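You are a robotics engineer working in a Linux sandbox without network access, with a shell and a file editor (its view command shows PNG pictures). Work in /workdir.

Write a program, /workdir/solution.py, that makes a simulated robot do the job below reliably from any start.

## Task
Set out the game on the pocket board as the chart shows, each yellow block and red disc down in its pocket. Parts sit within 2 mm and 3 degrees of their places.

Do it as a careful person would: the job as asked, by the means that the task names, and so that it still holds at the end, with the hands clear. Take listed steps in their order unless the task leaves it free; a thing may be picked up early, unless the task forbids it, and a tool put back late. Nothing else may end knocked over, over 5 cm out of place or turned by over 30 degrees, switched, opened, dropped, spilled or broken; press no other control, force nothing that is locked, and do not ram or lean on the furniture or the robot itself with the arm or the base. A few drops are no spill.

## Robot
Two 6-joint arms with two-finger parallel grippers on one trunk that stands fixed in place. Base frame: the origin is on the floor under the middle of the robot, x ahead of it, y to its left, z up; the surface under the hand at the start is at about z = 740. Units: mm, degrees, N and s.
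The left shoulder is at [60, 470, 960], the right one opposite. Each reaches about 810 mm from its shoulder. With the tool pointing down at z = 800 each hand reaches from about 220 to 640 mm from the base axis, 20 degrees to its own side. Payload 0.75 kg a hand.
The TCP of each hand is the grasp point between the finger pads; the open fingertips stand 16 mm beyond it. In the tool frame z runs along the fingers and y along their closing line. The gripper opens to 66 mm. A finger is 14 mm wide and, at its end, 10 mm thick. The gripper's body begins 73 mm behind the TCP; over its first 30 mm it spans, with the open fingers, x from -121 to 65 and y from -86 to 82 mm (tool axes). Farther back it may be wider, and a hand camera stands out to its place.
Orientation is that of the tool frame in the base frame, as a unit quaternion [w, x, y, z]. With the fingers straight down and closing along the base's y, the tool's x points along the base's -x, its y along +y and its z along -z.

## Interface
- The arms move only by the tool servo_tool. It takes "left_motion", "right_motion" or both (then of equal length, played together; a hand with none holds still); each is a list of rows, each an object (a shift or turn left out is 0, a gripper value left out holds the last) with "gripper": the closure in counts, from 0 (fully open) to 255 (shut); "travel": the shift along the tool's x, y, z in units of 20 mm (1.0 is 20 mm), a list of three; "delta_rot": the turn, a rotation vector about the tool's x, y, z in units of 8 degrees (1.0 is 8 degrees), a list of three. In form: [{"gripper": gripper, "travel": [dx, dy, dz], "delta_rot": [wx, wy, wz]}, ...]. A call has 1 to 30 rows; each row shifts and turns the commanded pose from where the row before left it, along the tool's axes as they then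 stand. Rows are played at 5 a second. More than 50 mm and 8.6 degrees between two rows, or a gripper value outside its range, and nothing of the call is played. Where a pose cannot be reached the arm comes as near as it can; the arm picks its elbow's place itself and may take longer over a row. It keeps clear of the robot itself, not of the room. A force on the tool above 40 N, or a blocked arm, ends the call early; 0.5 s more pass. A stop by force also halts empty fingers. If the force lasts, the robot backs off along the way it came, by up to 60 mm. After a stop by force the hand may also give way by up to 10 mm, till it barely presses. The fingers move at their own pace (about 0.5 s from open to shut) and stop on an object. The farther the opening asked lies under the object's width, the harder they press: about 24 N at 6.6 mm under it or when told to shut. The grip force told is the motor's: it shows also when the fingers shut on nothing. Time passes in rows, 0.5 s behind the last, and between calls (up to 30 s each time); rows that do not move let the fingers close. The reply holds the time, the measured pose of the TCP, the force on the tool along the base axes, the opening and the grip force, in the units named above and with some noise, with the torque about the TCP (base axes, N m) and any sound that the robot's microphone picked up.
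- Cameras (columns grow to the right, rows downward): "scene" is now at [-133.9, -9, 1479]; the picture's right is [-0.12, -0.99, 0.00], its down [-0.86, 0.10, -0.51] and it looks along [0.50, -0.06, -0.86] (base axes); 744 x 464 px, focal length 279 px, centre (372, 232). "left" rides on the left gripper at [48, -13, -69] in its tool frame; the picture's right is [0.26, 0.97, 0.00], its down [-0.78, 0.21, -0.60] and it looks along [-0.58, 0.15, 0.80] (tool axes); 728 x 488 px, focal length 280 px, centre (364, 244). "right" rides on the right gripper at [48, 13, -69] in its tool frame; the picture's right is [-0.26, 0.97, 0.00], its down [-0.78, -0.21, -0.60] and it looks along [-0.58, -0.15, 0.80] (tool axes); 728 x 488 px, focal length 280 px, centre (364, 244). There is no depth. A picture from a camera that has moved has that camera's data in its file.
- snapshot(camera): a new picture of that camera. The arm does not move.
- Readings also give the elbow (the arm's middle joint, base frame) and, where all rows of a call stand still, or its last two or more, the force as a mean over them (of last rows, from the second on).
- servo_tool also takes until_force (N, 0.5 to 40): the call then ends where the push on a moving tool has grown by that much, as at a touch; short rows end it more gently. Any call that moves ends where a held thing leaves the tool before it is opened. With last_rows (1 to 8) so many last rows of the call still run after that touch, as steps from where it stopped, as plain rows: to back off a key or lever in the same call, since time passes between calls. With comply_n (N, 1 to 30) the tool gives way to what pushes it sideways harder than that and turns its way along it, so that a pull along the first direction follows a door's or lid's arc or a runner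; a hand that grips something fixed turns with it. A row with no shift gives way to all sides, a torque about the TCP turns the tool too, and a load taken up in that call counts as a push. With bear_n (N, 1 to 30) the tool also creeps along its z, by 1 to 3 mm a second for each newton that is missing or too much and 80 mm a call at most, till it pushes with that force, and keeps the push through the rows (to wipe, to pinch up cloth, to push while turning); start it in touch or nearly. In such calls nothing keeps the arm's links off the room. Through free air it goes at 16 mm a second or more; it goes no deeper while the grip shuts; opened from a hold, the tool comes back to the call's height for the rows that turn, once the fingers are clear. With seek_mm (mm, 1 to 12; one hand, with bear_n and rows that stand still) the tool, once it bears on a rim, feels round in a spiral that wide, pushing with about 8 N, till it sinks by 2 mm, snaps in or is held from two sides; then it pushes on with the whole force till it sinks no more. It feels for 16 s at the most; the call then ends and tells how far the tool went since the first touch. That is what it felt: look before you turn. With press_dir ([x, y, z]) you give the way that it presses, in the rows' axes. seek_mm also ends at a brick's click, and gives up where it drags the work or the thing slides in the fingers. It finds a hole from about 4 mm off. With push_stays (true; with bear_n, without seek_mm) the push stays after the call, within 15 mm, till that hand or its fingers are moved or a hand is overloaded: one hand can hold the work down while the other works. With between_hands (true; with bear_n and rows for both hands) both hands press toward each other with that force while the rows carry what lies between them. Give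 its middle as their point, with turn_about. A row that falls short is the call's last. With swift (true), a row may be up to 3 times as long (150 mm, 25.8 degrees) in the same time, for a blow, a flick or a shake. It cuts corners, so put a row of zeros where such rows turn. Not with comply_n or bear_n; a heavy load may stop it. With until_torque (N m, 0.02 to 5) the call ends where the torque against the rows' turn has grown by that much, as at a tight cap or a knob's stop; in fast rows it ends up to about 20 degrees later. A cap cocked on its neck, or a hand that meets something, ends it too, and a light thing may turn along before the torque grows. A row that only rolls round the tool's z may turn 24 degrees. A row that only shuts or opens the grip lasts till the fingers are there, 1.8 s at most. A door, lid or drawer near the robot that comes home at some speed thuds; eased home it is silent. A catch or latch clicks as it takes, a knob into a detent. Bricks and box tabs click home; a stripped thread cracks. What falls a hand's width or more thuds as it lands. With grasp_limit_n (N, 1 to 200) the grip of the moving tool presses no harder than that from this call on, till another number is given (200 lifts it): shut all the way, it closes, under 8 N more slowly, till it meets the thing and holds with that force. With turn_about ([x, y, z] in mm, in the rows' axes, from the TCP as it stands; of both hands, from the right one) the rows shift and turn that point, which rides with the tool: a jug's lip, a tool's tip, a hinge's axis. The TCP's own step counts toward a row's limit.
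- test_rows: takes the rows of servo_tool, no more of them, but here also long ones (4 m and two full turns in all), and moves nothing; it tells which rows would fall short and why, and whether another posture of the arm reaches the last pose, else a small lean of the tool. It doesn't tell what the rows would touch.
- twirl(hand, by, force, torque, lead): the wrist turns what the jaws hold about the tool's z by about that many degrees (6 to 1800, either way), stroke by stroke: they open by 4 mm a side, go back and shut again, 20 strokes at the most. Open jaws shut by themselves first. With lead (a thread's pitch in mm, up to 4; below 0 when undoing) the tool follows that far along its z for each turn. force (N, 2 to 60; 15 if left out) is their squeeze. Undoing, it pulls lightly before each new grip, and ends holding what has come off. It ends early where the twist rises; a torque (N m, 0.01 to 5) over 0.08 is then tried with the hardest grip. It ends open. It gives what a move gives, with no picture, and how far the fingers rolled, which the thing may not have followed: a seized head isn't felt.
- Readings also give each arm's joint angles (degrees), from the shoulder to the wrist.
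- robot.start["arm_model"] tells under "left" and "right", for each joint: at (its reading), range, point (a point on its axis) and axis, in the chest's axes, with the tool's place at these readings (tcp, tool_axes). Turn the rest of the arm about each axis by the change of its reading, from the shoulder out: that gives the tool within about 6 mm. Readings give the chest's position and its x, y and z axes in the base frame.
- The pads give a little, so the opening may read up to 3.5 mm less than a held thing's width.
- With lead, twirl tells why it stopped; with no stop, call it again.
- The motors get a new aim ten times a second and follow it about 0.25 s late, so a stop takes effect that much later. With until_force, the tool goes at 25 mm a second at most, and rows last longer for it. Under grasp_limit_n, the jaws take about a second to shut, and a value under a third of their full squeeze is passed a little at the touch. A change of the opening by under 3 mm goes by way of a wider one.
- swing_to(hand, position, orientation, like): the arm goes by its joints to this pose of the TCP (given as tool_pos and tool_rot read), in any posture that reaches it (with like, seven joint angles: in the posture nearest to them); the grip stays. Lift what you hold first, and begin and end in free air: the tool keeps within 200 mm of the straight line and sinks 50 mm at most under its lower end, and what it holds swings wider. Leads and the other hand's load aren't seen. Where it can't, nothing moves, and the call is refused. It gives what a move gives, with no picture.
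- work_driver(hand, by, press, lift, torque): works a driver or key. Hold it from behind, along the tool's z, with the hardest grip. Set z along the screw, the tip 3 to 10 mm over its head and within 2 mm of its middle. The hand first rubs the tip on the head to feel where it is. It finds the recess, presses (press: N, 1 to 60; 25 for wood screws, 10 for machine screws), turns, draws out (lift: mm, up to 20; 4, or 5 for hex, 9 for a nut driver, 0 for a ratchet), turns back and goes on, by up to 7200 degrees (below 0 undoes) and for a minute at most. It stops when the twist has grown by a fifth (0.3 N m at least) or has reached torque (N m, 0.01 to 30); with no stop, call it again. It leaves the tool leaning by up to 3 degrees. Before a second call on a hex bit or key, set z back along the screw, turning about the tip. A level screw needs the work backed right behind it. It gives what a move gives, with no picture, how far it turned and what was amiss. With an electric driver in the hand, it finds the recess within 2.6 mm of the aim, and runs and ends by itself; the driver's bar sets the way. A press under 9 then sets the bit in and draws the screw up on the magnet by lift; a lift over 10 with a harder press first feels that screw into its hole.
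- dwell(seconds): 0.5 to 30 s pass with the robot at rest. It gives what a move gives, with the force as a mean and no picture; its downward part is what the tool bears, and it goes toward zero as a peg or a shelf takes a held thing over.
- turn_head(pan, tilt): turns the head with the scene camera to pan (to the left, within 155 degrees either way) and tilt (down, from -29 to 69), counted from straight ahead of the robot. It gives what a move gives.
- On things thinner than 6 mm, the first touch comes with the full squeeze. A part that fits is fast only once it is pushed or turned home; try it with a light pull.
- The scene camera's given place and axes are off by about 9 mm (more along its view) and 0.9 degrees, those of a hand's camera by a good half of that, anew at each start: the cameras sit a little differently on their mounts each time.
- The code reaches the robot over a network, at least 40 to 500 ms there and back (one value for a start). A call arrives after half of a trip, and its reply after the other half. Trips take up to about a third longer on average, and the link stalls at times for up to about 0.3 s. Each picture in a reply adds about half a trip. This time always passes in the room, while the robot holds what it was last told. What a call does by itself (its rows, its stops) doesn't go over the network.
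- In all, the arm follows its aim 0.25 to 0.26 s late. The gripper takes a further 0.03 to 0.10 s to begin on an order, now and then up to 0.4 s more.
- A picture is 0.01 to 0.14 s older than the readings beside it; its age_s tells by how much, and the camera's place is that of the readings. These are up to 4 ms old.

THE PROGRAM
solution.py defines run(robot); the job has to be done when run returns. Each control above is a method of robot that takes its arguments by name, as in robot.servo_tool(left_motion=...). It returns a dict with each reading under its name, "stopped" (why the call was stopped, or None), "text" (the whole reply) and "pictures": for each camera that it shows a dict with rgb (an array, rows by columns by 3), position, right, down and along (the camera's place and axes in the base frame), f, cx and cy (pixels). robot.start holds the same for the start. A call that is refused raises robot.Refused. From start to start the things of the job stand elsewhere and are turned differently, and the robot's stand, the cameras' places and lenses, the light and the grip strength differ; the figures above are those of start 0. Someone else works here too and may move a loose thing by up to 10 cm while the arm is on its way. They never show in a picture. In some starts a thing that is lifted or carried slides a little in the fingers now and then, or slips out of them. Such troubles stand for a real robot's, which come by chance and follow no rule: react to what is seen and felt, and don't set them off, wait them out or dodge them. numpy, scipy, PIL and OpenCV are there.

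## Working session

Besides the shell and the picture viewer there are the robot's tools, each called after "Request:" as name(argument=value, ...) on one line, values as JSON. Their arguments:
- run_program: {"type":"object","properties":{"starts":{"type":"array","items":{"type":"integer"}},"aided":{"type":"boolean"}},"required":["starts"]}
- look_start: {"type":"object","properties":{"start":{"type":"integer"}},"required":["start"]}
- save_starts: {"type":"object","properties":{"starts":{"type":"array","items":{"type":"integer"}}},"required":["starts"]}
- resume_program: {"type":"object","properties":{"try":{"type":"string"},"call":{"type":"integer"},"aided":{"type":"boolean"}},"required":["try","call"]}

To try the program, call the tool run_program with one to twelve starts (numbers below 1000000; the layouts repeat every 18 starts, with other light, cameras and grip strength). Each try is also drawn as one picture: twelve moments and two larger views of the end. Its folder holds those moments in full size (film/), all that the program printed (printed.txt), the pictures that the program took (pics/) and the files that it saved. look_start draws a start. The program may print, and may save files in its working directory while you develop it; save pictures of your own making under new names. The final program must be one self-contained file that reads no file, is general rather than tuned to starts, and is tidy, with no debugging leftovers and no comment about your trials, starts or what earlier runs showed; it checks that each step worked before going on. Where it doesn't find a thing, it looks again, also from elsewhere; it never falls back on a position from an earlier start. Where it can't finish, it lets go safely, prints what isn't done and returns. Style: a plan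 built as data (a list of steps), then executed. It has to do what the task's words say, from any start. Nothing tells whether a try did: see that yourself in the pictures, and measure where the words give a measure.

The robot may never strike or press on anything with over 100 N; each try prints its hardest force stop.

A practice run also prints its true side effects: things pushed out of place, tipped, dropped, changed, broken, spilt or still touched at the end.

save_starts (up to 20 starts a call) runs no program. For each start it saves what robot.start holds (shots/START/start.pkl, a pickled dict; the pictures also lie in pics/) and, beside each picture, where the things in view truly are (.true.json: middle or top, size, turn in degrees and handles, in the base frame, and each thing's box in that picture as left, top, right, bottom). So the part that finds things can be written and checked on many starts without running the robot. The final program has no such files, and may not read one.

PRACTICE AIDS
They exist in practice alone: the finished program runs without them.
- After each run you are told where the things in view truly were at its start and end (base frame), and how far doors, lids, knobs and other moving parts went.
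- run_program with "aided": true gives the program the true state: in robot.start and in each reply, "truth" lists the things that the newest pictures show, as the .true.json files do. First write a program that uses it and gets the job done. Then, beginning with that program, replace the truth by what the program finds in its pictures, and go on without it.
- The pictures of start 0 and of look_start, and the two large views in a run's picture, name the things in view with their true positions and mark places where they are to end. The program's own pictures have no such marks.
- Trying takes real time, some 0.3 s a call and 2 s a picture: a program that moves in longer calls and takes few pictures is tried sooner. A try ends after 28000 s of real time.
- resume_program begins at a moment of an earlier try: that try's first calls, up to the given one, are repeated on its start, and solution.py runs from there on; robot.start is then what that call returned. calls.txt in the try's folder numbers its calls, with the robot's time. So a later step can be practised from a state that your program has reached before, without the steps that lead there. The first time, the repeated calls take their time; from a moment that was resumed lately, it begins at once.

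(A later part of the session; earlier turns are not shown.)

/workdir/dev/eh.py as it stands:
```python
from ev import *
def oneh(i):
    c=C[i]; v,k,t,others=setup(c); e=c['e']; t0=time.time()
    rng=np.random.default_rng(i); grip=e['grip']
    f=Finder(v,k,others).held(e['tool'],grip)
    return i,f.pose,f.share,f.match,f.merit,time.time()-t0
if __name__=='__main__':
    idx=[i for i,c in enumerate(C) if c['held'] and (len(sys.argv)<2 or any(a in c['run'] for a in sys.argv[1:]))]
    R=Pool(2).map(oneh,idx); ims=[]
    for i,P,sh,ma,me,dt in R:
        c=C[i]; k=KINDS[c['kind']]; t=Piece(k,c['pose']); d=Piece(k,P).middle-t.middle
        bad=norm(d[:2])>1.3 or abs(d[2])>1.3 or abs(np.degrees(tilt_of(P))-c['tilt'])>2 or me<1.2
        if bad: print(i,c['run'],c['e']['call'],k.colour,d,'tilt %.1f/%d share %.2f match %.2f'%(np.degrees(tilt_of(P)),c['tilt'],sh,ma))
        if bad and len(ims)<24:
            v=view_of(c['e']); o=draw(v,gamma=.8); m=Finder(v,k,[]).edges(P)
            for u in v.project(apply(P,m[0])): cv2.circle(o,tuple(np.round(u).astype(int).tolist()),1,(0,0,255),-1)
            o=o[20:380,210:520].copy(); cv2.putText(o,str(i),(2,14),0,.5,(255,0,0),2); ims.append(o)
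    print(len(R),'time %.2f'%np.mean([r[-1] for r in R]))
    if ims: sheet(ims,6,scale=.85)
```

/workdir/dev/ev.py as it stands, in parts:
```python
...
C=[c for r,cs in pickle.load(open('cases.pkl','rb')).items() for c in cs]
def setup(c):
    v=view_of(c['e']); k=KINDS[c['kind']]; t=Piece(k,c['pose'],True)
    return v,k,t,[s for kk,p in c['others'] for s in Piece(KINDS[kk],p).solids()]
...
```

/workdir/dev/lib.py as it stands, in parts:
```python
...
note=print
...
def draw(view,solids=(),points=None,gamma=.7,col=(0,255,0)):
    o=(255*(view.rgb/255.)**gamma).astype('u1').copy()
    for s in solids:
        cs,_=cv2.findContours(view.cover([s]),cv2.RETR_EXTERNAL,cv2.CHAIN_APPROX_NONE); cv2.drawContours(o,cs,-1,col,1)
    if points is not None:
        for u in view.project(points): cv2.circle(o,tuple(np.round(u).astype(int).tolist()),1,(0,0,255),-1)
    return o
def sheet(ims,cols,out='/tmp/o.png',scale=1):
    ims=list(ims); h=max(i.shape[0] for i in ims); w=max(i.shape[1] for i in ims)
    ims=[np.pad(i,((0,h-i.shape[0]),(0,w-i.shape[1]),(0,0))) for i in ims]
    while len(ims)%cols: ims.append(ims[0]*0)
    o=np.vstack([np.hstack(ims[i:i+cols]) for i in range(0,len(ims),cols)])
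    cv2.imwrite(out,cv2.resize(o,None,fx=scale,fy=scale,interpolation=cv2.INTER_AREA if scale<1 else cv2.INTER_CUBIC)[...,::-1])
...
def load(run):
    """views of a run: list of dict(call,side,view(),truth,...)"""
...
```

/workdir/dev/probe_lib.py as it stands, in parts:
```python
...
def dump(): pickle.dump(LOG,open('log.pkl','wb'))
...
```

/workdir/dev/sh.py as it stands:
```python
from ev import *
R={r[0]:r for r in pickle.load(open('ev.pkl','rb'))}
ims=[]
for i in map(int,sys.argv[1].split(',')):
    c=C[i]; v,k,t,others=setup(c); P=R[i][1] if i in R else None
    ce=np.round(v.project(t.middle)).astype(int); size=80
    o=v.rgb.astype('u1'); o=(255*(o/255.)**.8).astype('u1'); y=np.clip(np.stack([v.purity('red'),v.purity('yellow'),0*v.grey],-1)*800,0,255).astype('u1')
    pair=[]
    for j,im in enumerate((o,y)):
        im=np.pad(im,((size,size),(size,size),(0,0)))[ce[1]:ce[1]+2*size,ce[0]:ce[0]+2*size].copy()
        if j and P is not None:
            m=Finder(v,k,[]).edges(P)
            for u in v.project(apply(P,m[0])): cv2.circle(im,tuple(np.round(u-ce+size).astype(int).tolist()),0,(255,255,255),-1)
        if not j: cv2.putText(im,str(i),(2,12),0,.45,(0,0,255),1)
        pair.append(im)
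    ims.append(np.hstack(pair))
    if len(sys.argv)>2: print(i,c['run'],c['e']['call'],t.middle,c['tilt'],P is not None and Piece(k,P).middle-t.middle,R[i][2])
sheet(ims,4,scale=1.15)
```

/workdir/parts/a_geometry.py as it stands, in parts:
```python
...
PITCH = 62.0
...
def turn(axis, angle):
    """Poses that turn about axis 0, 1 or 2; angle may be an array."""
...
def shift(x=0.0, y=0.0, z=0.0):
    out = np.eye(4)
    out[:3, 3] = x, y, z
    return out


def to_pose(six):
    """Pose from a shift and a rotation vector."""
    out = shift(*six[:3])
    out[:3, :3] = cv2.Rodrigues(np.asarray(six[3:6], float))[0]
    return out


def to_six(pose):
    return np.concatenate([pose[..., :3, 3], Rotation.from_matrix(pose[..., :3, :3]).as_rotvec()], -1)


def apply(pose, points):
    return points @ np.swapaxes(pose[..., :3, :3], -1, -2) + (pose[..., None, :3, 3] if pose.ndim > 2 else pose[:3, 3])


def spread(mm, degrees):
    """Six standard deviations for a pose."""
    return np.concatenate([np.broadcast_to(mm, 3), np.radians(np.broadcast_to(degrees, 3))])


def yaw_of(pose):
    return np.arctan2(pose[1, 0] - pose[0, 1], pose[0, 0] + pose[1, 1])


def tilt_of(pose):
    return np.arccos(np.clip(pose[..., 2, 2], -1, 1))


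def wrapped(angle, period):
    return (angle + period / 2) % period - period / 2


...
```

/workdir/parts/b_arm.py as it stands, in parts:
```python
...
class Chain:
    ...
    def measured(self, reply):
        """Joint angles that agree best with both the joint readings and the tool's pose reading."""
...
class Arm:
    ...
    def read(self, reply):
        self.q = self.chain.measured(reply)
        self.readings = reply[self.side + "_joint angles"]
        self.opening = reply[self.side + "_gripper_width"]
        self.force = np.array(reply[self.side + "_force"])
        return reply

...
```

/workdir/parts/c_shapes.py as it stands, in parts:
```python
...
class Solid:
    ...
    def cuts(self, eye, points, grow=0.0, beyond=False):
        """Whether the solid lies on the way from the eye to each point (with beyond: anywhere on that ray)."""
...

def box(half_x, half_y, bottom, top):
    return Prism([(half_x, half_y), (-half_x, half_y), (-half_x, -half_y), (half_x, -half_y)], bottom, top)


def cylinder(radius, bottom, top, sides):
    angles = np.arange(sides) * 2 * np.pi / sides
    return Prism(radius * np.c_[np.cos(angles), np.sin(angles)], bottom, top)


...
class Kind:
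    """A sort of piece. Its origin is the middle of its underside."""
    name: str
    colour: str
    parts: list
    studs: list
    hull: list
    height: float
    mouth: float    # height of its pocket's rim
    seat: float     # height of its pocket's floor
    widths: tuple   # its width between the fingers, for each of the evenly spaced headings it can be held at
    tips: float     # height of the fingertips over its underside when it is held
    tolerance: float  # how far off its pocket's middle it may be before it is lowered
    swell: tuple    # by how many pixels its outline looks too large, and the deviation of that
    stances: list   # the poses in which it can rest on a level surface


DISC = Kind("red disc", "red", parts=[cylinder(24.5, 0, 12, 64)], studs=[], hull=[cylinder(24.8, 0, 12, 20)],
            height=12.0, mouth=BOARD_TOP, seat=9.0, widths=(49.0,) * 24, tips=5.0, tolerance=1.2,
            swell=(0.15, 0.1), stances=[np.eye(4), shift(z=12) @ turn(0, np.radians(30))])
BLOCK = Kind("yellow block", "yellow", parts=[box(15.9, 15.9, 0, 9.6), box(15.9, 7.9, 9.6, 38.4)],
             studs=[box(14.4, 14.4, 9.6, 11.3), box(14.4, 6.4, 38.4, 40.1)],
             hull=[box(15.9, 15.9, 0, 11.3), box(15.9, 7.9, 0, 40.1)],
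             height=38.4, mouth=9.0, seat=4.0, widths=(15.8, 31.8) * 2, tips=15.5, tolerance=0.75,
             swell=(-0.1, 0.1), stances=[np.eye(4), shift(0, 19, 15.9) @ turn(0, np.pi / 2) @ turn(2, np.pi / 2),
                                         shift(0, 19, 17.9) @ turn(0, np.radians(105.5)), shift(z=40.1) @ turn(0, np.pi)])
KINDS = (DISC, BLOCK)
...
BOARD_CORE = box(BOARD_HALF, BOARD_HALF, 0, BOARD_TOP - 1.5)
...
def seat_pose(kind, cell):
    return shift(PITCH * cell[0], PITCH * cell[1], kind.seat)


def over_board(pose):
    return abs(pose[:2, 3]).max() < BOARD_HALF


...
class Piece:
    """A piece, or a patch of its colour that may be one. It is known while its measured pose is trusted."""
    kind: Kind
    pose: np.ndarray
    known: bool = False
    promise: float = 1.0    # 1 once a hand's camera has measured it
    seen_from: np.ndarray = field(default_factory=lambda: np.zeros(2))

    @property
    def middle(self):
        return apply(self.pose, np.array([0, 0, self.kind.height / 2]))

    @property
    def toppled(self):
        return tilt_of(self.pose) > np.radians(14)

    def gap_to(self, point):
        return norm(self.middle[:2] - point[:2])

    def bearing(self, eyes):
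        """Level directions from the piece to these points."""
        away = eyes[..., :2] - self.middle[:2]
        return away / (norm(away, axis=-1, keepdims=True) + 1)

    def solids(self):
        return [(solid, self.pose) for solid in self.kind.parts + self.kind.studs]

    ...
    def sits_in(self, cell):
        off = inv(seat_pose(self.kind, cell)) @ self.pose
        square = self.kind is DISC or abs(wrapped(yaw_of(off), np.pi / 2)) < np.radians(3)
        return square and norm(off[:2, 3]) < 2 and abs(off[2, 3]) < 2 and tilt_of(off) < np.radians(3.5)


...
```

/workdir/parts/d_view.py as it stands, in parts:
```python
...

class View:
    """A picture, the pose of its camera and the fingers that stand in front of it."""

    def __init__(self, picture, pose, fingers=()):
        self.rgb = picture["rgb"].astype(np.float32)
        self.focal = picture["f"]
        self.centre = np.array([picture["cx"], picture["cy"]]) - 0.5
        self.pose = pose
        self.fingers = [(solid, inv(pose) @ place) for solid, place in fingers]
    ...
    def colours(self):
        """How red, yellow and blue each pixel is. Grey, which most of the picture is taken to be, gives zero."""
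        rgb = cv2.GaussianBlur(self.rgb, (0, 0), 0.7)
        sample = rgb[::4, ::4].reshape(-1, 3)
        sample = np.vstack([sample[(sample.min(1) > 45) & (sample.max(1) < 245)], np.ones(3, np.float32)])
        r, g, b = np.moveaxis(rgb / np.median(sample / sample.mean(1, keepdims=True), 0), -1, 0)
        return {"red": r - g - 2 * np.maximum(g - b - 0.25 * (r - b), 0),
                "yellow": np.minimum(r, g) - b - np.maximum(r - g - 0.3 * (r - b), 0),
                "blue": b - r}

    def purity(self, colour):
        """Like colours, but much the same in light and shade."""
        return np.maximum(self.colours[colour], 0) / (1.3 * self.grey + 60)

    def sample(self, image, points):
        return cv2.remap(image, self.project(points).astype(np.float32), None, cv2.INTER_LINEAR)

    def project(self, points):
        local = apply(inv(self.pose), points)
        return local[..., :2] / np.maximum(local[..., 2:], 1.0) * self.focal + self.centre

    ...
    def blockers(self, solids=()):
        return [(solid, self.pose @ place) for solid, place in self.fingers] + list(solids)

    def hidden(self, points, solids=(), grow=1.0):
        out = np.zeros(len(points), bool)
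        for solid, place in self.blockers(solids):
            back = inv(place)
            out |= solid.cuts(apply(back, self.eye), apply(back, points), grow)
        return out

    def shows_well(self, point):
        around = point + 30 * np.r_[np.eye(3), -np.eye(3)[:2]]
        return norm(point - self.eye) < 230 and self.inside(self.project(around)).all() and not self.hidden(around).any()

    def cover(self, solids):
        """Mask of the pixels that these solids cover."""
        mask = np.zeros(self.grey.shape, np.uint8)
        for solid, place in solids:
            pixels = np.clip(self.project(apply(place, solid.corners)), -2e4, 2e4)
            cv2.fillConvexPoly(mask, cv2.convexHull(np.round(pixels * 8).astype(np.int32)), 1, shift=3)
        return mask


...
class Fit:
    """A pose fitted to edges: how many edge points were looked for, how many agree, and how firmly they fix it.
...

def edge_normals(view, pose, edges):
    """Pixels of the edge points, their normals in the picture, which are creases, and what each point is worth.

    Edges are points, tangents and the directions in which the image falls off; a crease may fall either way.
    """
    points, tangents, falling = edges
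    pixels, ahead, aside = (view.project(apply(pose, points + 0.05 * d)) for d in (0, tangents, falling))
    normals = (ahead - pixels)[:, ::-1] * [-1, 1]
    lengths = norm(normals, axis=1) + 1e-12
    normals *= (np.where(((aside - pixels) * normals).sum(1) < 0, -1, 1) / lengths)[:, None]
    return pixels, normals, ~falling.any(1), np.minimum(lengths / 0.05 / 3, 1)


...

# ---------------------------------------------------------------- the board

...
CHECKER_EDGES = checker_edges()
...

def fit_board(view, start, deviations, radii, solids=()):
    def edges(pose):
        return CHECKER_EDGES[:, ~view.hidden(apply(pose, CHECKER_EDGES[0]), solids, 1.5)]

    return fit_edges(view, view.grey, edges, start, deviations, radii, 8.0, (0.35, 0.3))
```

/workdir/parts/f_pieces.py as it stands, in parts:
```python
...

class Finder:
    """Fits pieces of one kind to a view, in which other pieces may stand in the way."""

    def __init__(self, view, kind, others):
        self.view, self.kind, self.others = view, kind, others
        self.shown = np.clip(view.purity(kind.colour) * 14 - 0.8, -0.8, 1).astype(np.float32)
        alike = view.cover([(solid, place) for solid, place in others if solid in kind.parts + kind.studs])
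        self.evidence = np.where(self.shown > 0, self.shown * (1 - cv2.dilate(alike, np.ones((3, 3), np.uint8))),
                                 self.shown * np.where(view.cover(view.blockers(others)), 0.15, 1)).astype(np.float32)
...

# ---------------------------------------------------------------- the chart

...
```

```bash
cd /workdir; mkdir -p dev/old; cp -r parts dev/old/parts_018; python3 - <<'E'
def sub(f,a,b):
    s=open(f).read(); assert a in s,(f,a); open(f,'w').write(s.replace(a,b))
def between(f,a,b,new):
    s=open(f).read(); i=s.index(a); j=s.index(b,i) if b else len(s); open(f,'w').write(s[:i]+new+s[j:])

sub('parts/d_view.py','''        r, g, b = np.moveaxis(rgb / np.median(sample / sample.mean(1, keepdims=True), 0), -1, 0)
''','''        cast = np.median(sample / sample.mean(1, keepdims=True), 0) - 1
        r, g, b = np.moveaxis(rgb / (1 + cast * np.clip((255 - rgb.min(2, keepdims=True)) / 25, 0, 1)), -1, 0)
''')
between('parts/d_view.py','    def shows_well','    def cover','')
between('parts/d_view.py','def edge_normals','# ---------------------------------------------------------------- the board','''def find_edges(view, image, edges, pose, radius, steepness):
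    """Looks across each edge of a body, radius pixels far, for the place where the image falls off most steeply.

    Edges are points, tangents and the directions in which the image falls; a crease has none and may fall either way.
    Gives the points, the pixels found for them, their normals there, which are creases, and what each is worth.
    """
    points, tangents, falling = edges[:, view.inside(view.project(apply(pose, edges[0])), radius + 2)]
    pixels, ahead, aside = (view.project(apply(pose, points + 0.05 * d)) for d in (0, tangents, falling))
    normals, creases = (ahead - pixels)[:, ::-1] * [-1, 1], ~falling.any(1)
    lengths = norm(normals, axis=1) + 1e-12
    normals *= (np.where(((aside - pixels) * normals).sum(1) < 0, -1, 1) / lengths)[:, None]
    steps = np.arange(-radius - 1, radius + 1.1, 0.5)
    profiles = bilinear(image, pixels + steps[:, None, None] * normals)
    falls = np.where(creases, abs(profiles[:-2] - profiles[2:]), profiles[:-2] - profiles[2:])
    peaks = (falls[1:-1] >= falls[:-2]) & (falls[1:-1] >= falls[2:]) & (falls[1:-1] > steepness)
    best = (peaks * falls[1:-1] * (1 - 0.5 * (steps[2:-2, None] / radius) ** 2)).argmax(0)
    before, peak, after = (falls[best + k, np.arange(len(best))] for k in range(3))
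    offsets = steps[best + 2] + 0.25 * np.clip((before - after) / np.minimum(before - 2 * peak + after, -1e-6), -1, 1)
    return points, pixels + normals * offsets[:, None], normals, creases, peaks.any(0) * np.minimum(lengths / 0.15, 1)


def fit_edges(targets, start, deviations, radii, swell, pivot=np.eye(4), guess=None):
    """Fits a body's pose, from the guess on, to targets(pose): a list of (view, image, edges, least steepness).

    The pose is held near start by the deviations, which count about the pivot. swell is the shift of all
    outlines in pixels that the camera's blur is expected to cause, with its deviation.
    """
    fit, bias = Fit(start if guess is None else guess), swell[0]
    prior = np.diag(1 / np.r_[deviations, swell[1]] ** 2)
    for radius in radii:
        found = [(view, *find_edges(view, image, edges, fit.pose, radius, steepness))
                 for view, image, edges, steepness in targets(fit.pose)]
        creases, worth = (np.concatenate([entry[k] for entry in found]) for k in (-2, -1))
        scale = max(0.35, radius / 5)
        for _ in range(4):
            nudged = fit.pose @ pivot @ NUDGES @ inv(pivot)
            misses = bias * ~creases + np.hstack([((view.project(apply(nudged, points)) - pixels) * normals).sum(-1)
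                                                  for view, points, pixels, normals, _, _ in found])
            slopes = np.c_[(misses[:6] - misses[6]).T / 1e-4, ~creases]
            weights = worth / (1 + (misses[6] / scale) ** 2) / (2 * scale) ** 2
            information = slopes.T @ (slopes * weights[:, None])
            away = np.r_[to_six(inv(start @ pivot) @ fit.pose @ pivot), bias - swell[0]]
            step = -np.linalg.solve(information + prior, slopes.T @ (weights * misses[6]) + prior @ away)
            fit.pose, bias = fit.pose @ pivot @ to_pose(step) @ inv(pivot), bias + step[6]
        fit = Fit(fit.pose, len(worth), int(((worth > 0) & (abs(misses[6]) < 1)).sum()), information[:6, :6])
    return fit


''')
sub('parts/d_view.py','''class View:''','''NUDGES = np.array([to_pose(six) for six in 1e-4 * np.eye(7, 6)])


def bilinear(image, pixels, border=cv2.BORDER_REPLICATE):
    """The image's values at a two-dimensional array of pixels."""
    if not pixels.size:
        return np.zeros(pixels.shape[:-1])
    return cv2.remap(image, pixels.astype(np.float32), None, cv2.INTER_LINEAR, borderMode=border)


class View:''')
sub('parts/d_view.py','''        return cv2.remap(image, self.project(points).astype(np.float32), None, cv2.INTER_LINEAR)''','''        return bilinear(image, self.project(points), cv2.BORDER_CONSTANT)''')
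between('parts/d_view.py','def fit_board',None,'''def fit_board(view, start, deviations, radii, solids=()):
    def targets(pose):
        return [(view, view.grey, CHECKER_EDGES[:, ~view.hidden(apply(pose, CHECKER_EDGES[0]), solids, 1.5)], 8.0)]

    return fit_edges(targets, start, deviations, radii, (0.35, 0.3))
''')

sub('parts/c_shapes.py','''def cylinder(''','''def stud_row_box(half_x, half_y, bottom):
    """The hull of a brick's studs. Its edges show only where they touch the top of a stud."""
    hull = box(half_x, half_y, bottom, bottom + 1.7)
    touching = [[(along + offset, across, bottom + 1.7), (1, 0, 0), (0, np.sign(across), 0), (0, 0, 1)][:]
                for along in ()]
    return hull


def cylinder(''') if 0 else None
sub('parts/c_shapes.py','''def box(half_x''','''class Studs(Solid):
    """The hull of a brick's studs. Its edges show only where they touch the top of a stud."""

    def __init__(self, rows, columns, bottom):
        half, up, samples = 4 * np.array([rows, columns]) - 1.6, np.array([0, 0, 1.0]), []
        super().__init__(list(product((-half[0], half[0]), (-half[1], half[1]), (bottom, bottom + 1.7))))
        for axis, side in product((0, 1), (-1, 1)):
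            along, out = np.eye(3)[axis], side * np.eye(3)[1 - axis]
            samples += [((stud + aside) * along + half[1 - axis] * out + (bottom + 1.7) * up, along, out, up)
                        for stud in np.arange(2.4 - half[axis], half[axis], 8) for aside in (-0.4, 0, 0.4)]
        self.points, self.tangents, self.first, self.second = np.swapaxes(np.array(samples), 0, 1)


def box(half_x''')
sub('parts/c_shapes.py','studs=[box(14.4, 14.4, 9.6, 11.3), box(14.4, 6.4, 38.4, 40.1)]','studs=[box(14.4, 14.4, 9.6, 11.3), Studs(4, 2, 38.4)]')
sub('parts/c_shapes.py','''    swell: tuple ''','''    halo: float     # up to what share of its colour the things next to it reflect
    swell: tuple ''')
sub('parts/c_shapes.py','swell=(0.15, 0.1)','halo=0.45, swell=(0.15, 0.1)')
sub('parts/c_shapes.py','swell=(-0.1, 0.1)','halo=0.2, swell=(-0.1, 0.1)')
between('parts/c_shapes.py','    def bearing','    def solids','')
between('parts/c_shapes.py','    seen_from','\n    @property','')

between('parts/f_pieces.py','class Finder','# ---------------------------------------------------------------- the chart','''class Sight:
    """What one view shows of a kind of piece. Other pieces may stand in the way, and glare may wash a face white."""

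    def __init__(self, view, kind, others):
        self.view, self.kind, self.others = view, kind, others
        self.colour = view.colours[kind.colour]
        share = self.colour / cv2.dilate(np.maximum(self.colour, 1), np.ones((13, 13), np.uint8))
        self.shown = np.clip(np.minimum(view.purity(kind.colour) * 14 - 0.8, 6 * (share - kind.halo)), -0.8, 1)
        bright = np.clip((view.grey - 170) / 55, 0, 1)
        self.glare = cv2.GaussianBlur(bright * (self.shown < 0.7), (0, 0), 1.5)
        alike = view.cover([(solid, place) for solid, place in others if solid in kind.parts + kind.studs])
        doubt = np.where(view.cover(view.blockers(others)), 0.15, 1 - 0.9 * bright)
        self.evidence = (self.shown * np.where(self.shown > 0, 1 - cv2.dilate(alike, np.ones((3, 3), np.uint8)), doubt)
                         ).astype(np.float32)

    def edges(self, pose):
        """The piece's outline where it shows its colour, its outline in glare, and the creases round its top faces."""
        view, kind = self.view, self.kind
        eye, found = apply(inv(pose), view.eye), []
        for part in kind.parts + kind.studs[1:]:
            rays = part.points - eye
            facing = [(rays * faces).sum(1) < 0 for faces in (part.first, part.second)]
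            outline = facing[0] != facing[1]
            wanted = outline | (facing[0] & facing[1] & (part.second[:, 2] > 0.5) & (part in kind.parts))
            points, outline, outward = part.points[wanted], outline[wanted], (part.first + part.second)[wanted]
            near, clear = points + 0.3 * outward * [1, 1, 0], np.ones(len(points), bool)
            for other in kind.parts + kind.studs:
                if other is not part:
                    clear &= ~np.where(outline, other.cuts(eye, near, 0.1, beyond=True), other.cuts(eye, near, 0.1))
            found.append(np.array([points, part.tangents[wanted], outward * outline[:, None]])[:, clear])
        edges = np.concatenate(found, 1)
        edges = edges[:, ~view.hidden(apply(pose, edges[0]), [*self.others, (BOARD_CORE, np.eye(4))])]
        outline, washed = edges[2].any(1), view.sample(self.glare, apply(pose, edges[0] - 1.5 * edges[2])[None])[0] > 0.4
        return edges[:, outline & ~washed], edges[:, outline & washed], edges[:, ~outline]

    def rough_targets(self, pose):
        return [(self.view, self.shown, self.edges(pose)[0], 0.08)]

    def fine_targets(self, pose):
        coloured, washed, creases = self.edges(pose)
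        return [(self.view, self.colour, np.hstack([coloured, creases]), 2.5), (self.view, self.view.grey, washed, 4.0)]

    def pixel(self, pose):
        """How many mm a pixel spans at the piece."""
        return norm(Piece(self.kind, pose).middle - self.view.eye) / self.view.focal

    def covered(self, pose, shifts):
        """How much evidence the piece covers for each of a grid of small shifts."""
        piece = Piece(self.kind, pose)
        mask = self.view.cover(piece.solids())
        x, y, w, h = cv2.boundingRect(mask)
        moves = np.clip(self.view.project(piece.middle + shifts) - self.view.project(piece.middle), -150, 150)
        pad = int(abs(moves).max()) + 1
        if not w:
            return np.zeros(shifts.shape[:2])
        window = np.pad(self.evidence, pad)[y:y + h + 2 * pad, x:x + w + 2 * pad]
        return bilinear(cv2.matchTemplate(window, mask[y:y + h, x:x + w].astype(np.float32), cv2.TM_CCORR), moves + pad)

    def tally(self, pose):
        """The evidence against the piece's lying so, and that for it."""
        mask = self.view.cover(Piece(self.kind, pose).solids())
        inner, near, far = (cv2.dilate(mask, np.ones((size, size), np.uint8)) > 0
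                            for size in (1, 5, 5 + int(8 / self.pixel(pose))))
        inside, around = self.evidence[inner], self.evidence[far & ~near]
        return (np.maximum(-inside, 0).sum() + np.maximum(around, 0).sum(),
                np.maximum(inside, 0).sum() + 0.1 * inside.size + 1)


class Finder:
    """Fits a piece to one view, or to several at once."""

    def __init__(self, views, kind, others):
        self.kind, self.sights = kind, [Sight(view, kind, others) for view in views]

    def slide(self, pose, span):
        """Slides the piece level, by span at most, till it covers the most evidence. Gives that sum and the pose."""
        steps = np.linspace(-span, span, 41)
        shifts = np.stack(np.broadcast_arrays(steps[:, None], steps, 0), -1)
        sums = sum(sight.covered(pose, shifts) for sight in self.sights)
        return sums.max(), shift(*shifts.reshape(-1, 3)[sums.argmax()]) @ pose

    def settle(self, start, pivot, deviations, guess=None):
        """Fits the piece, first to the patches of its colour and then to the finer edges, and rates the fit."""
        radii = np.round(np.array([5, 4, 3, 2, 1.2]) / self.sights[0].pixel(start)).clip(2)
        rough = fit_edges(lambda pose: [target for sight in self.sights for target in sight.rough_targets(pose)],
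                          start, deviations, radii, (0.5, 0.2), pivot, guess)
        fit = fit_edges(lambda pose: [target for sight in self.sights for target in sight.fine_targets(pose)],
                        start, deviations, (2, 1.5, 1.5), self.kind.swell, pivot, rough.pose)
        flaws, support = np.sum([sight.tally(fit.pose) for sight in self.sights], 0)
        fit.match = 1 - flaws / support
        return fit

    def confirm(self, pose):
        """Tells whether the piece still lies as it was measured."""
        fit = self.settle(pose, shift(z=self.kind.height / 2), spread(0.5, 0.5))
        note("confirm", fit.sought, "%.2f %.2f" % (fit.share, fit.match), to_six(inv(pose) @ fit.pose) / spread(1, 1))  # DEV
        return fit.match > 0.6 and Piece(self.kind, fit.pose).gap_to(Piece(self.kind, pose).middle) < 4

    def held(self, tool, grip):
        """Fits the piece between the fingers, where it may have slid and swivelled."""
        pivot = inv(grip) @ shift(3, 0, 10)
        starts = tool @ grip @ pivot @ turn(1, np.radians([0, -9, 9, -20, 20, -33, 33])) @ inv(pivot)
        fits = [self.settle(start, pivot, spread((4, 1, 3), (0.7, 5, 0.7)), self.slide(start, 10)[1]) for start in starts]
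        firm = self.settle(starts[0], pivot, spread((1.5, 0.7, 1), (0.4, 0.7, 0.5)))
        best = max(fits, key=lambda fit: fit.merit)
        return best if best.merit > firm.merit + 0.1 else firm

    def starts(self, near, stance):
        """Rough poses in this stance for the piece near a point: those where it can rest flat, and all."""
        kind, upright = self.kind, tilt_of(stance) == 0
        yaws = np.radians(range(0, 180 if upright else 360, 180 if upright and kind is DISC else 12))
        for span in (30, 8):
            place = shift(*near[:2])
            place[2, 3] = kind.mouth - 2 if over_board(place) else 0
            matches = [self.slide(place @ turn(2, yaw) @ stance, span) for yaw in yaws]
            poses = [pose for _, pose in sorted(matches, key=lambda match: -match[0])]
            near = Piece(kind, poses[0]).middle
        rough = poses[:1] + [pose for pose in poses if abs(np.trace(inv(poses[0]) @ pose) - 2) < 1][:1]
        if not over_board(place):
            return rough, rough
        seat = seat_pose(kind, np.round(near[:2] / PITCH))
        seats = [seat @ turn(2, yaw) for yaw in (0, np.pi / 2)[:len(yaws)] if upright]
        return seats, seats + rough

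    def locate(self, near):
        """Measures the piece that lies near this point. Gives None if there is none.

        A piece is taken to rest flat and upright, unless it fits clearly better in another stance or leaning.
        """
        free_yaw = 8 if self.kind is BLOCK else 0.01
        flat, leaning = (spread((4, 4, 0.8), (0.7, 0.7, free_yaw)), 0.0), (spread(8, (10, 10, free_yaw)), 0.1)
        best, merit = Fit(np.eye(4)), 0.8
        for stance in self.kind.stances:
            pivot = shift(z=self.kind.height / 2) @ inv(stance) @ shift(*stance[:3, 3])
            resting, every = self.starts(near, stance)
            for start, (deviations, handicap) in [*product(resting, [flat]), *product(every, [leaning])]:
                fit, handicap = self.settle(start, pivot, deviations), handicap + 0.1 * (tilt_of(stance) > 0)
                if fit.agreeing > 30 and fit.merit - handicap > merit and Piece(self.kind, fit.pose).lowest > -4:
                    best, merit = fit, fit.merit - handicap
            if merit > 1.5:
                break
        note("locate", self.kind.colour, Piece(self.kind, best.pose).middle - [0, 0, self.kind.height / 2], "tilt %.1f yaw %.1f n %d sought %d share %.2f match %.2f handicap %.1f" % (np.degrees(tilt_of(best.pose)), np.degrees(yaw_of(best.pose)), len(self.sights), best.sought, best.share, best.match, best.merit - merit))  # DEV
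        return Piece(self.kind, best.pose) if best.agreeing else None


''')
sub('parts/c_shapes.py','''    @property
    def toppled''','''    @property
    def lowest(self):
        return min(apply(self.pose, part.corners)[:, 2].min() for part in self.kind.parts)

    @property
    def toppled''')
E
cd dev; sed -i 's/m=Finder(v,k,\[\]).edges(P)/m=np.hstack(Sight(v,k,[]).edges(P))/; s/Finder(v,k,others)/Finder([v],k,others)/' eh.py sh.py ev.py
export OMP_NUM_THREADS=1 OPENBLAS_NUM_THREADS=1; python3 eh.py
```

```text
30 017_start0 155 red [ 0.59  0.81 -1.32] tilt 0.7/0 share 0.93 match 0.95
35 017_start0 182 red [ 1.13 -0.89 -1.09] tilt 0.9/0 share 0.95 match 0.96
291 018_start4 126 red [-0.34  0.02 -1.42] tilt 0.9/0 share 0.84 match 0.94
304 018_start4 208 yellow [ 1.28 -0.76 -0.8 ] tilt 0.1/0 share 0.69 match 0.95
309 018_start4 328 yellow [ 3.85 -0.85 -4.38] tilt 89.0/1 share 0.53 match 0.83
586 018_start5 846 yellow [-0.33 -0.99  2.45] tilt 5.4/6 share 0.84 match 0.96
588 018_start5 857 yellow [ 0.74 -0.81  1.62] tilt 0.4/1 share 0.68 match 0.95
659 018_start6 133 red [-0.37 -0.15  0.1 ] tilt 1.0/3 share 0.78 match 0.99
667 018_start6 164 red [0.01 0.19 0.17] tilt 0.7/3 share 0.85 match 0.96
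59 time 0.62
```

View /tmp/o.png

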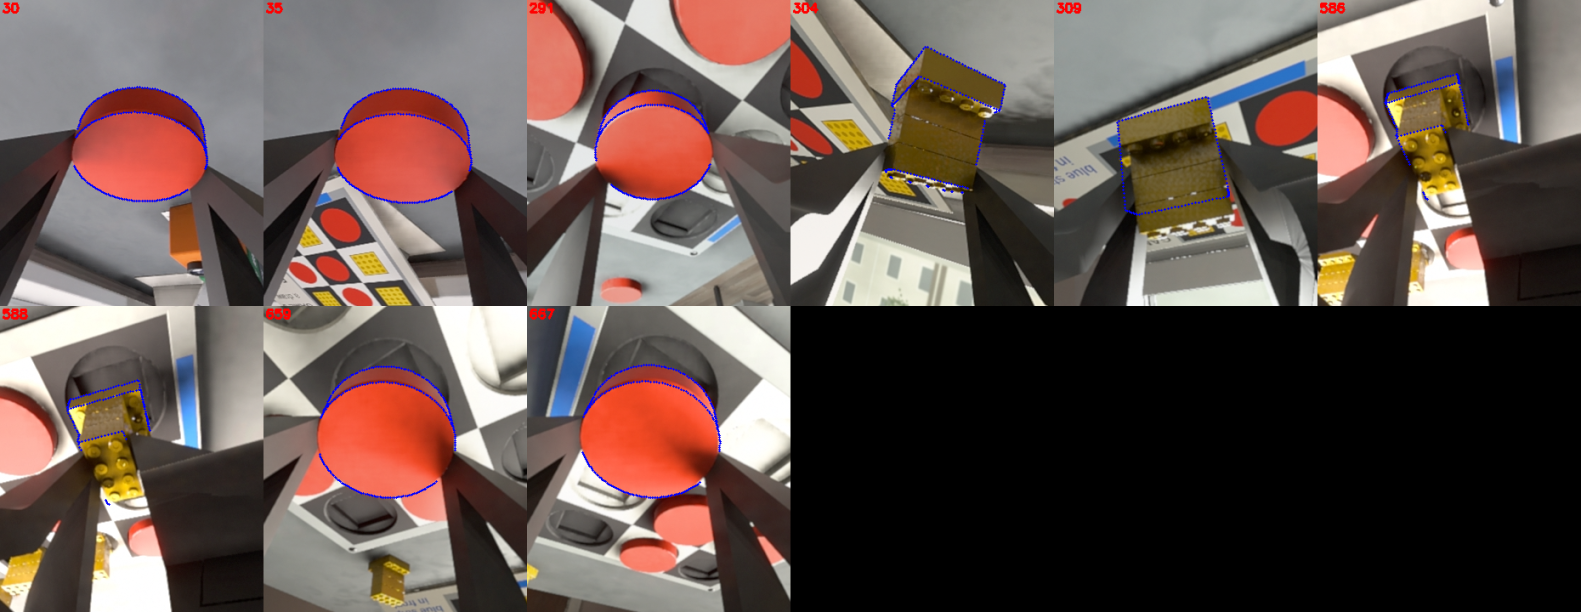

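```bash
cd /workdir/dev; cat > e2.py <<'E'
from ev import *
import itertools
def pairs(sel):
    groups={}
    for i,c in enumerate(C):
        if c['held'] or (sel and not any(a in c['run'] for a in sel)): continue
        if c['e']['opening']<52 and any(d['held'] and d['e']['call']==c['e']['call'] and d['run']==c['run'] for d in C): continue
        groups.setdefault((c['run'],c['kind'],c['tilt'],*Piece(KINDS[c['kind']],c['pose']).middle.round(0)),[]).append(i)
    rng=np.random.default_rng(0); out=[]
    for key,idx in groups.items():
        m=np.array(key[3:]); d={i:(C[i]['e']['pose'][:3,3]-m)/norm(C[i]['e']['pose'][:3,3]-m) for i in idx}
        ok=[(a,b) for a,b in itertools.combinations(idx,2) if d[a]@d[b]<np.cos(np.radians(25))]
        rng.shuffle(ok); out+=[tuple(p) for p in ok[:(12 if key[2]>2 else 4)]]
    return out
def two(p):
    (v,k,t,o),(w,_,_,o2)=setup(C[p[0]]),setup(C[p[1]]); out=['']; lib.note=lambda *a:out.append(a[-1]); rng=np.random.default_rng(p[0]); t0=time.time()
    F=Finder([v],k,o); F.sights.append(Sight(w,k,o2))
    P=F.locate(t.middle+rng.normal(size=3)*[6,6,0])
    return p,P and P.pose,out[-1],time.time()-t0
if __name__=='__main__':
    R=Pool(2).map(two,pairs(sys.argv[1:]),chunksize=4); pickle.dump(R,open('e2.pkl','wb')); stats={}; errs={}
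    for n,(p,P,txt,dt) in enumerate(R):
        c=C[p[0]]; k=KINDS[c['kind']]; t=Piece(k,c['pose']); seated=over_board(t.pose) and abs(t.pose[2,3]-k.seat)<1 and c['tilt']<2
        if P is None: res='none'
        else:
            q=Piece(k,P); d=q.middle-t.middle; dy=0 if k is DISC else np.degrees(wrapped(yaw_of(P)-yaw_of(t.pose),np.pi))
            res='ok' if norm(d[:2])<2.5 and abs(d[2])<2.5 and abs(dy)<4 and abs(np.degrees(tilt_of(P))-c['tilt'])<7 or (c['tilt']>20 and q.toppled and norm(d)<6) else 'BAD'
            if over_board(t.pose) and seated!=q.sits_in(np.round(t.middle[:2]/62)): res='alarm' if seated else 'MISSED'
            if res=='ok': errs.setdefault(k.colour,[]).append([*d,dy,float(txt.split()[9]),float(txt.split()[11])])
        stats.setdefault((c['run'],k.colour),[]).append((res,n))
    for key,v in stats.items(): print(*key,sum(r=='ok' for r,_ in v),'ok',*['%s:%s'%(w,','.join(str(i) for r,i in v if r==w)) for w in ('none','BAD','alarm','MISSED') if any(r==w for r,_ in v)])
    for k,e in errs.items(): print(k,'mean',np.mean(e,0),'sd',np.std(e,0),'min',np.min(e,0))
    print('time %.2f'%np.mean([r[3] for r in R]))
E
cat > s2.py <<'E'
from ev import *
R=pickle.load(open('e2.pkl','rb')); ims=[]
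for n in map(int,sys.argv[1].split(',')):
    p,P,txt,_=R[n]; pair=[]
    for i in p:
        c=C[i]; v,k,t,others=setup(c); ce=np.round(v.project(t.middle)).astype(int); size=75
        S=Sight(v,k,others); ev=np.clip(np.stack([-S.evidence,S.evidence,S.glare*.6],-1)*255,0,255).astype('u1')
        for j,im in enumerate((draw(v,gamma=.8),ev)):
            im=np.pad(im,((size,size),(size,size),(0,0)))[ce[1]:ce[1]+2*size,ce[0]:ce[0]+2*size].copy()
            if j and P is not None:
                for u in v.project(apply(P,np.hstack(S.edges(P))[0])): cv2.circle(im,tuple(np.round(u-ce+size).astype(int).tolist()),0,(255,255,255),-1)
            if not j: cv2.putText(im,str(n),(2,12),0,.45,(0,0,255),1)
            pair.append(im)
    ims.append(np.hstack(pair)); print(n,c['run'],t.middle,c['tilt'],P is not None and Piece(k,P).middle-t.middle,txt)
sheet(ims,2,scale=1.25)
E
export OMP_NUM_THREADS=1 OPENBLAS_NUM_THREADS=1; time python3 e2.py
```

```text
017_start0 yellow 30 ok
017_start0 red 21 ok
018_start1 red 22 ok
018_start1 yellow 24 ok BAD:79,81,88 MISSED:78,80,82,83,85,86
018_start4 red 22 ok
018_start4 yellow 27 ok
018_start5 red 22 ok alarm:179
018_start5 yellow 27 ok
018_start6 red 5 ok
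018_start6 yellow 5 ok
yellow mean [-0.11 -0.2   0.03  0.01  0.77  0.97] sd [0.4  0.46 0.52 0.4  0.08 0.02] min [-0.88 -1.58 -1.66 -1.29  0.58  0.87]
red mean [-0.1   0.03 -0.3   0.    0.85  0.96] sd [0.32 0.45 0.58 0.   0.07 0.03] min [-0.69 -1.08 -1.29  0.    0.65  0.84]
time 0.99
real	1m53.657s
user	3m39.139s
sys	0m4.246s
```

```bash
cd /workdir/dev; python3 s2.py 78,79,80,81,82,83,85,86,88,179,84,87 | cut -c1-170
```

```text
78 018_start1 [ 63. -61.  25.] 9 [-1.5  -0.28 -1.23] tilt 0.4 yaw -1.2 n 2 sought 343 share 0.59 match 0.91 handicap 0.0
79 018_start1 [ 63. -61.  25.] 9 [-1.8  -0.33  3.96] tilt 1.1 yaw 0.3 n 2 sought 319 share 0.69 match 0.92 handicap 0.1
80 018_start1 [ 63. -61.  25.] 9 [-3.09 -0.33 -0.66] tilt 0.6 yaw -0.3 n 2 sought 363 share 0.60 match 0.87 handicap 0.0
81 018_start1 [ 63. -61.  25.] 9 [-1.85 -0.83  3.55] tilt 1.5 yaw -0.1 n 2 sought 309 share 0.56 match 0.92 handicap 0.1
82 018_start1 [ 63. -61.  25.] 9 [-2.12 -0.33 -2.15] tilt 1.1 yaw 0.3 n 2 sought 353 share 0.58 match 0.88 handicap 0.0
83 018_start1 [ 63. -61.  25.] 9 [-2.09 -1.23 -2.18] tilt 0.6 yaw 1.1 n 2 sought 297 share 0.45 match 0.91 handicap 0.0
85 018_start1 [ 63. -61.  25.] 9 [-1.67 -0.31 -2.02] tilt 0.4 yaw 0.0 n 2 sought 326 share 0.54 match 0.89 handicap 0.0
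86 018_start1 [ 63. -61.  25.] 9 [-1.5  -0.48 -0.15] tilt 0.5 yaw 0.4 n 2 sought 276 share 0.70 match 0.93 handicap 0.0
88 018_start1 [ 63. -61.  25.] 9 [-1.99  0.1   2.83] tilt 0.7 yaw 1.3 n 2 sought 302 share 0.67 match 0.96 handicap 0.1
179 018_start5 [ 0. -1. 15.] 0 [-0.05  0.46  1.57] tilt 8.5 yaw 0.0 n 2 sought 294 share 0.88 match 0.95 handicap 0.1
84 018_start1 [ 63. -61.  25.] 9 [-0.2  -0.35  0.52] tilt 8.8 yaw -0.2 n 2 sought 339 share 0.80 match 0.98 handicap 0.1
87 018_start1 [ 63. -61.  25.] 9 [-0.14 -0.35  0.37] tilt 8.6 yaw -0.0 n 2 sought 376 share 0.85 match 0.93 handicap 0.1
```

View /tmp/o.png

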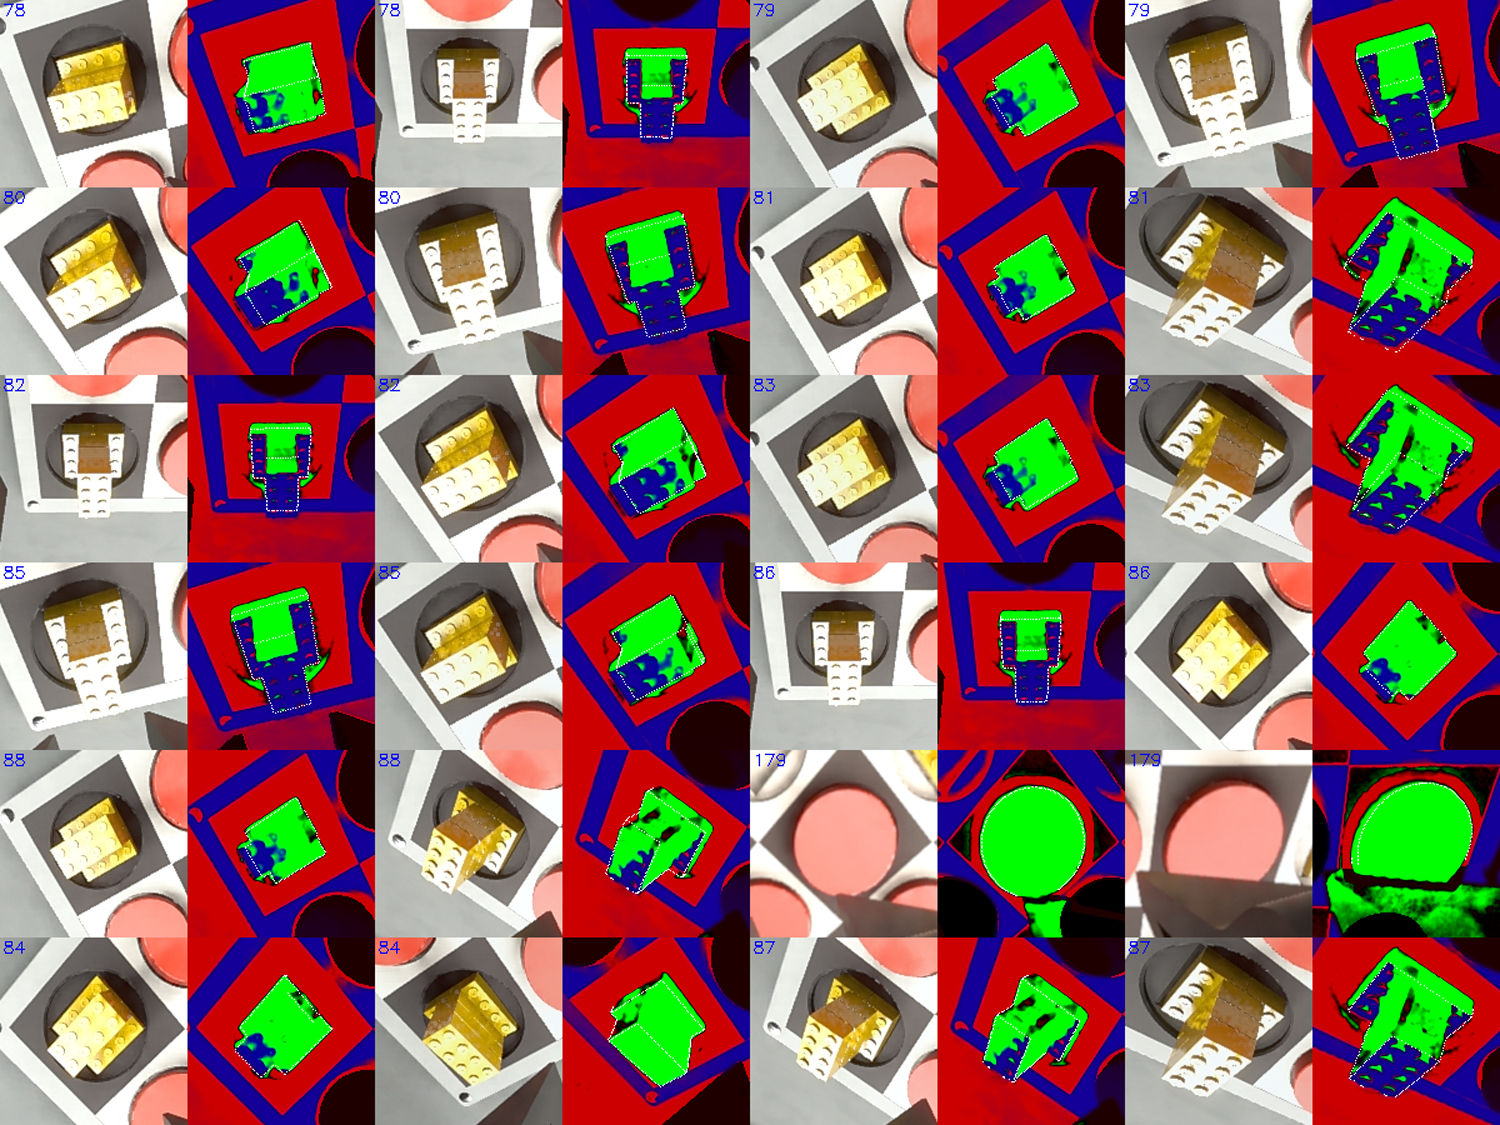

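```bash
cd /workdir; cat > dev/ed.py <<'E'
def sub(f,a,b):
    f='/workdir/parts/'+f; s=open(f).read(); assert a in s,(f,a); open(f,'w').write(s.replace(a,b))
def between(f,a,b,new):
    f='/workdir/parts/'+f; s=open(f).read(); i=s.index(a); j=s.index(b,i) if b else len(s); open(f,'w').write(s[:i]+new+s[j:])
E
cd dev; python3 - <<'E'
from ed import *
sub('f_pieces.py','''        return seats, seats + rough
''','''        perches = [pose @ shift(z=3) @ turn(axis, side * np.radians(8)) for pose in seats for axis in (0, 1) for side in (-1, 1)]
        return seats, perches + rough
''')
sub('f_pieces.py','''        alike = view.cover([(solid, place) for solid, place in others if solid in kind.parts + kind.studs])
''','''        alike = view.cover(view.blockers((solid, place) for solid, place in others if solid in kind.parts + kind.studs))
''')
E
export OMP_NUM_THREADS=1 OPENBLAS_NUM_THREADS=1; time python3 e2.py; python3 eh.py
```

```text
017_start0 yellow 30 ok
017_start0 red 21 ok
018_start1 red 22 ok
018_start1 yellow 30 ok BAD:79,81 MISSED:86
018_start4 red 22 ok
018_start4 yellow 27 ok
018_start5 red 22 ok alarm:179
018_start5 yellow 27 ok
018_start6 red 5 ok
018_start6 yellow 5 ok
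yellow mean [-0.12 -0.22  0.06  0.02  0.77  0.97] sd [0.42 0.45 0.52 0.41 0.08 0.03] min [-1.83 -1.58 -1.66 -1.29  0.51  0.87]
red mean [-0.1   0.03 -0.3   0.    0.85  0.97] sd [0.32 0.45 0.58 0.   0.07 0.02] min [-0.69 -1.08 -1.29  0.    0.65  0.84]
time 1.62
30 017_start0 155 red [ 0.59  0.81 -1.32] tilt 0.7/0 share 0.93 match 0.99
35 017_start0 182 red [ 1.13 -0.89 -1.09] tilt 0.9/0 share 0.95 match 1.00
291 018_start4 126 red [-0.34  0.02 -1.42] tilt 0.9/0 share 0.84 match 0.98
304 018_start4 208 yellow [ 1.28 -0.76 -0.8 ] tilt 0.1/0 share 0.69 match 0.95
309 018_start4 328 yellow [  6.96  -1.   -11.2 ] tilt 110.1/1 share 0.52 match 0.85
586 018_start5 846 yellow [-0.33 -0.99  2.45] tilt 5.4/6 share 0.84 match 0.97
588 018_start5 857 yellow [ 0.74 -0.81  1.62] tilt 0.4/1 share 0.68 match 0.97
659 018_start6 133 red [-0.37 -0.15  0.1 ] tilt 1.0/3 share 0.78 match 0.99
667 018_start6 164 red [0.01 0.19 0.17] tilt 0.7/3 share 0.85 match 0.99
59 time 0.92
real	3m2.180s
user	5m55.232s
sys	0m3.419s
```

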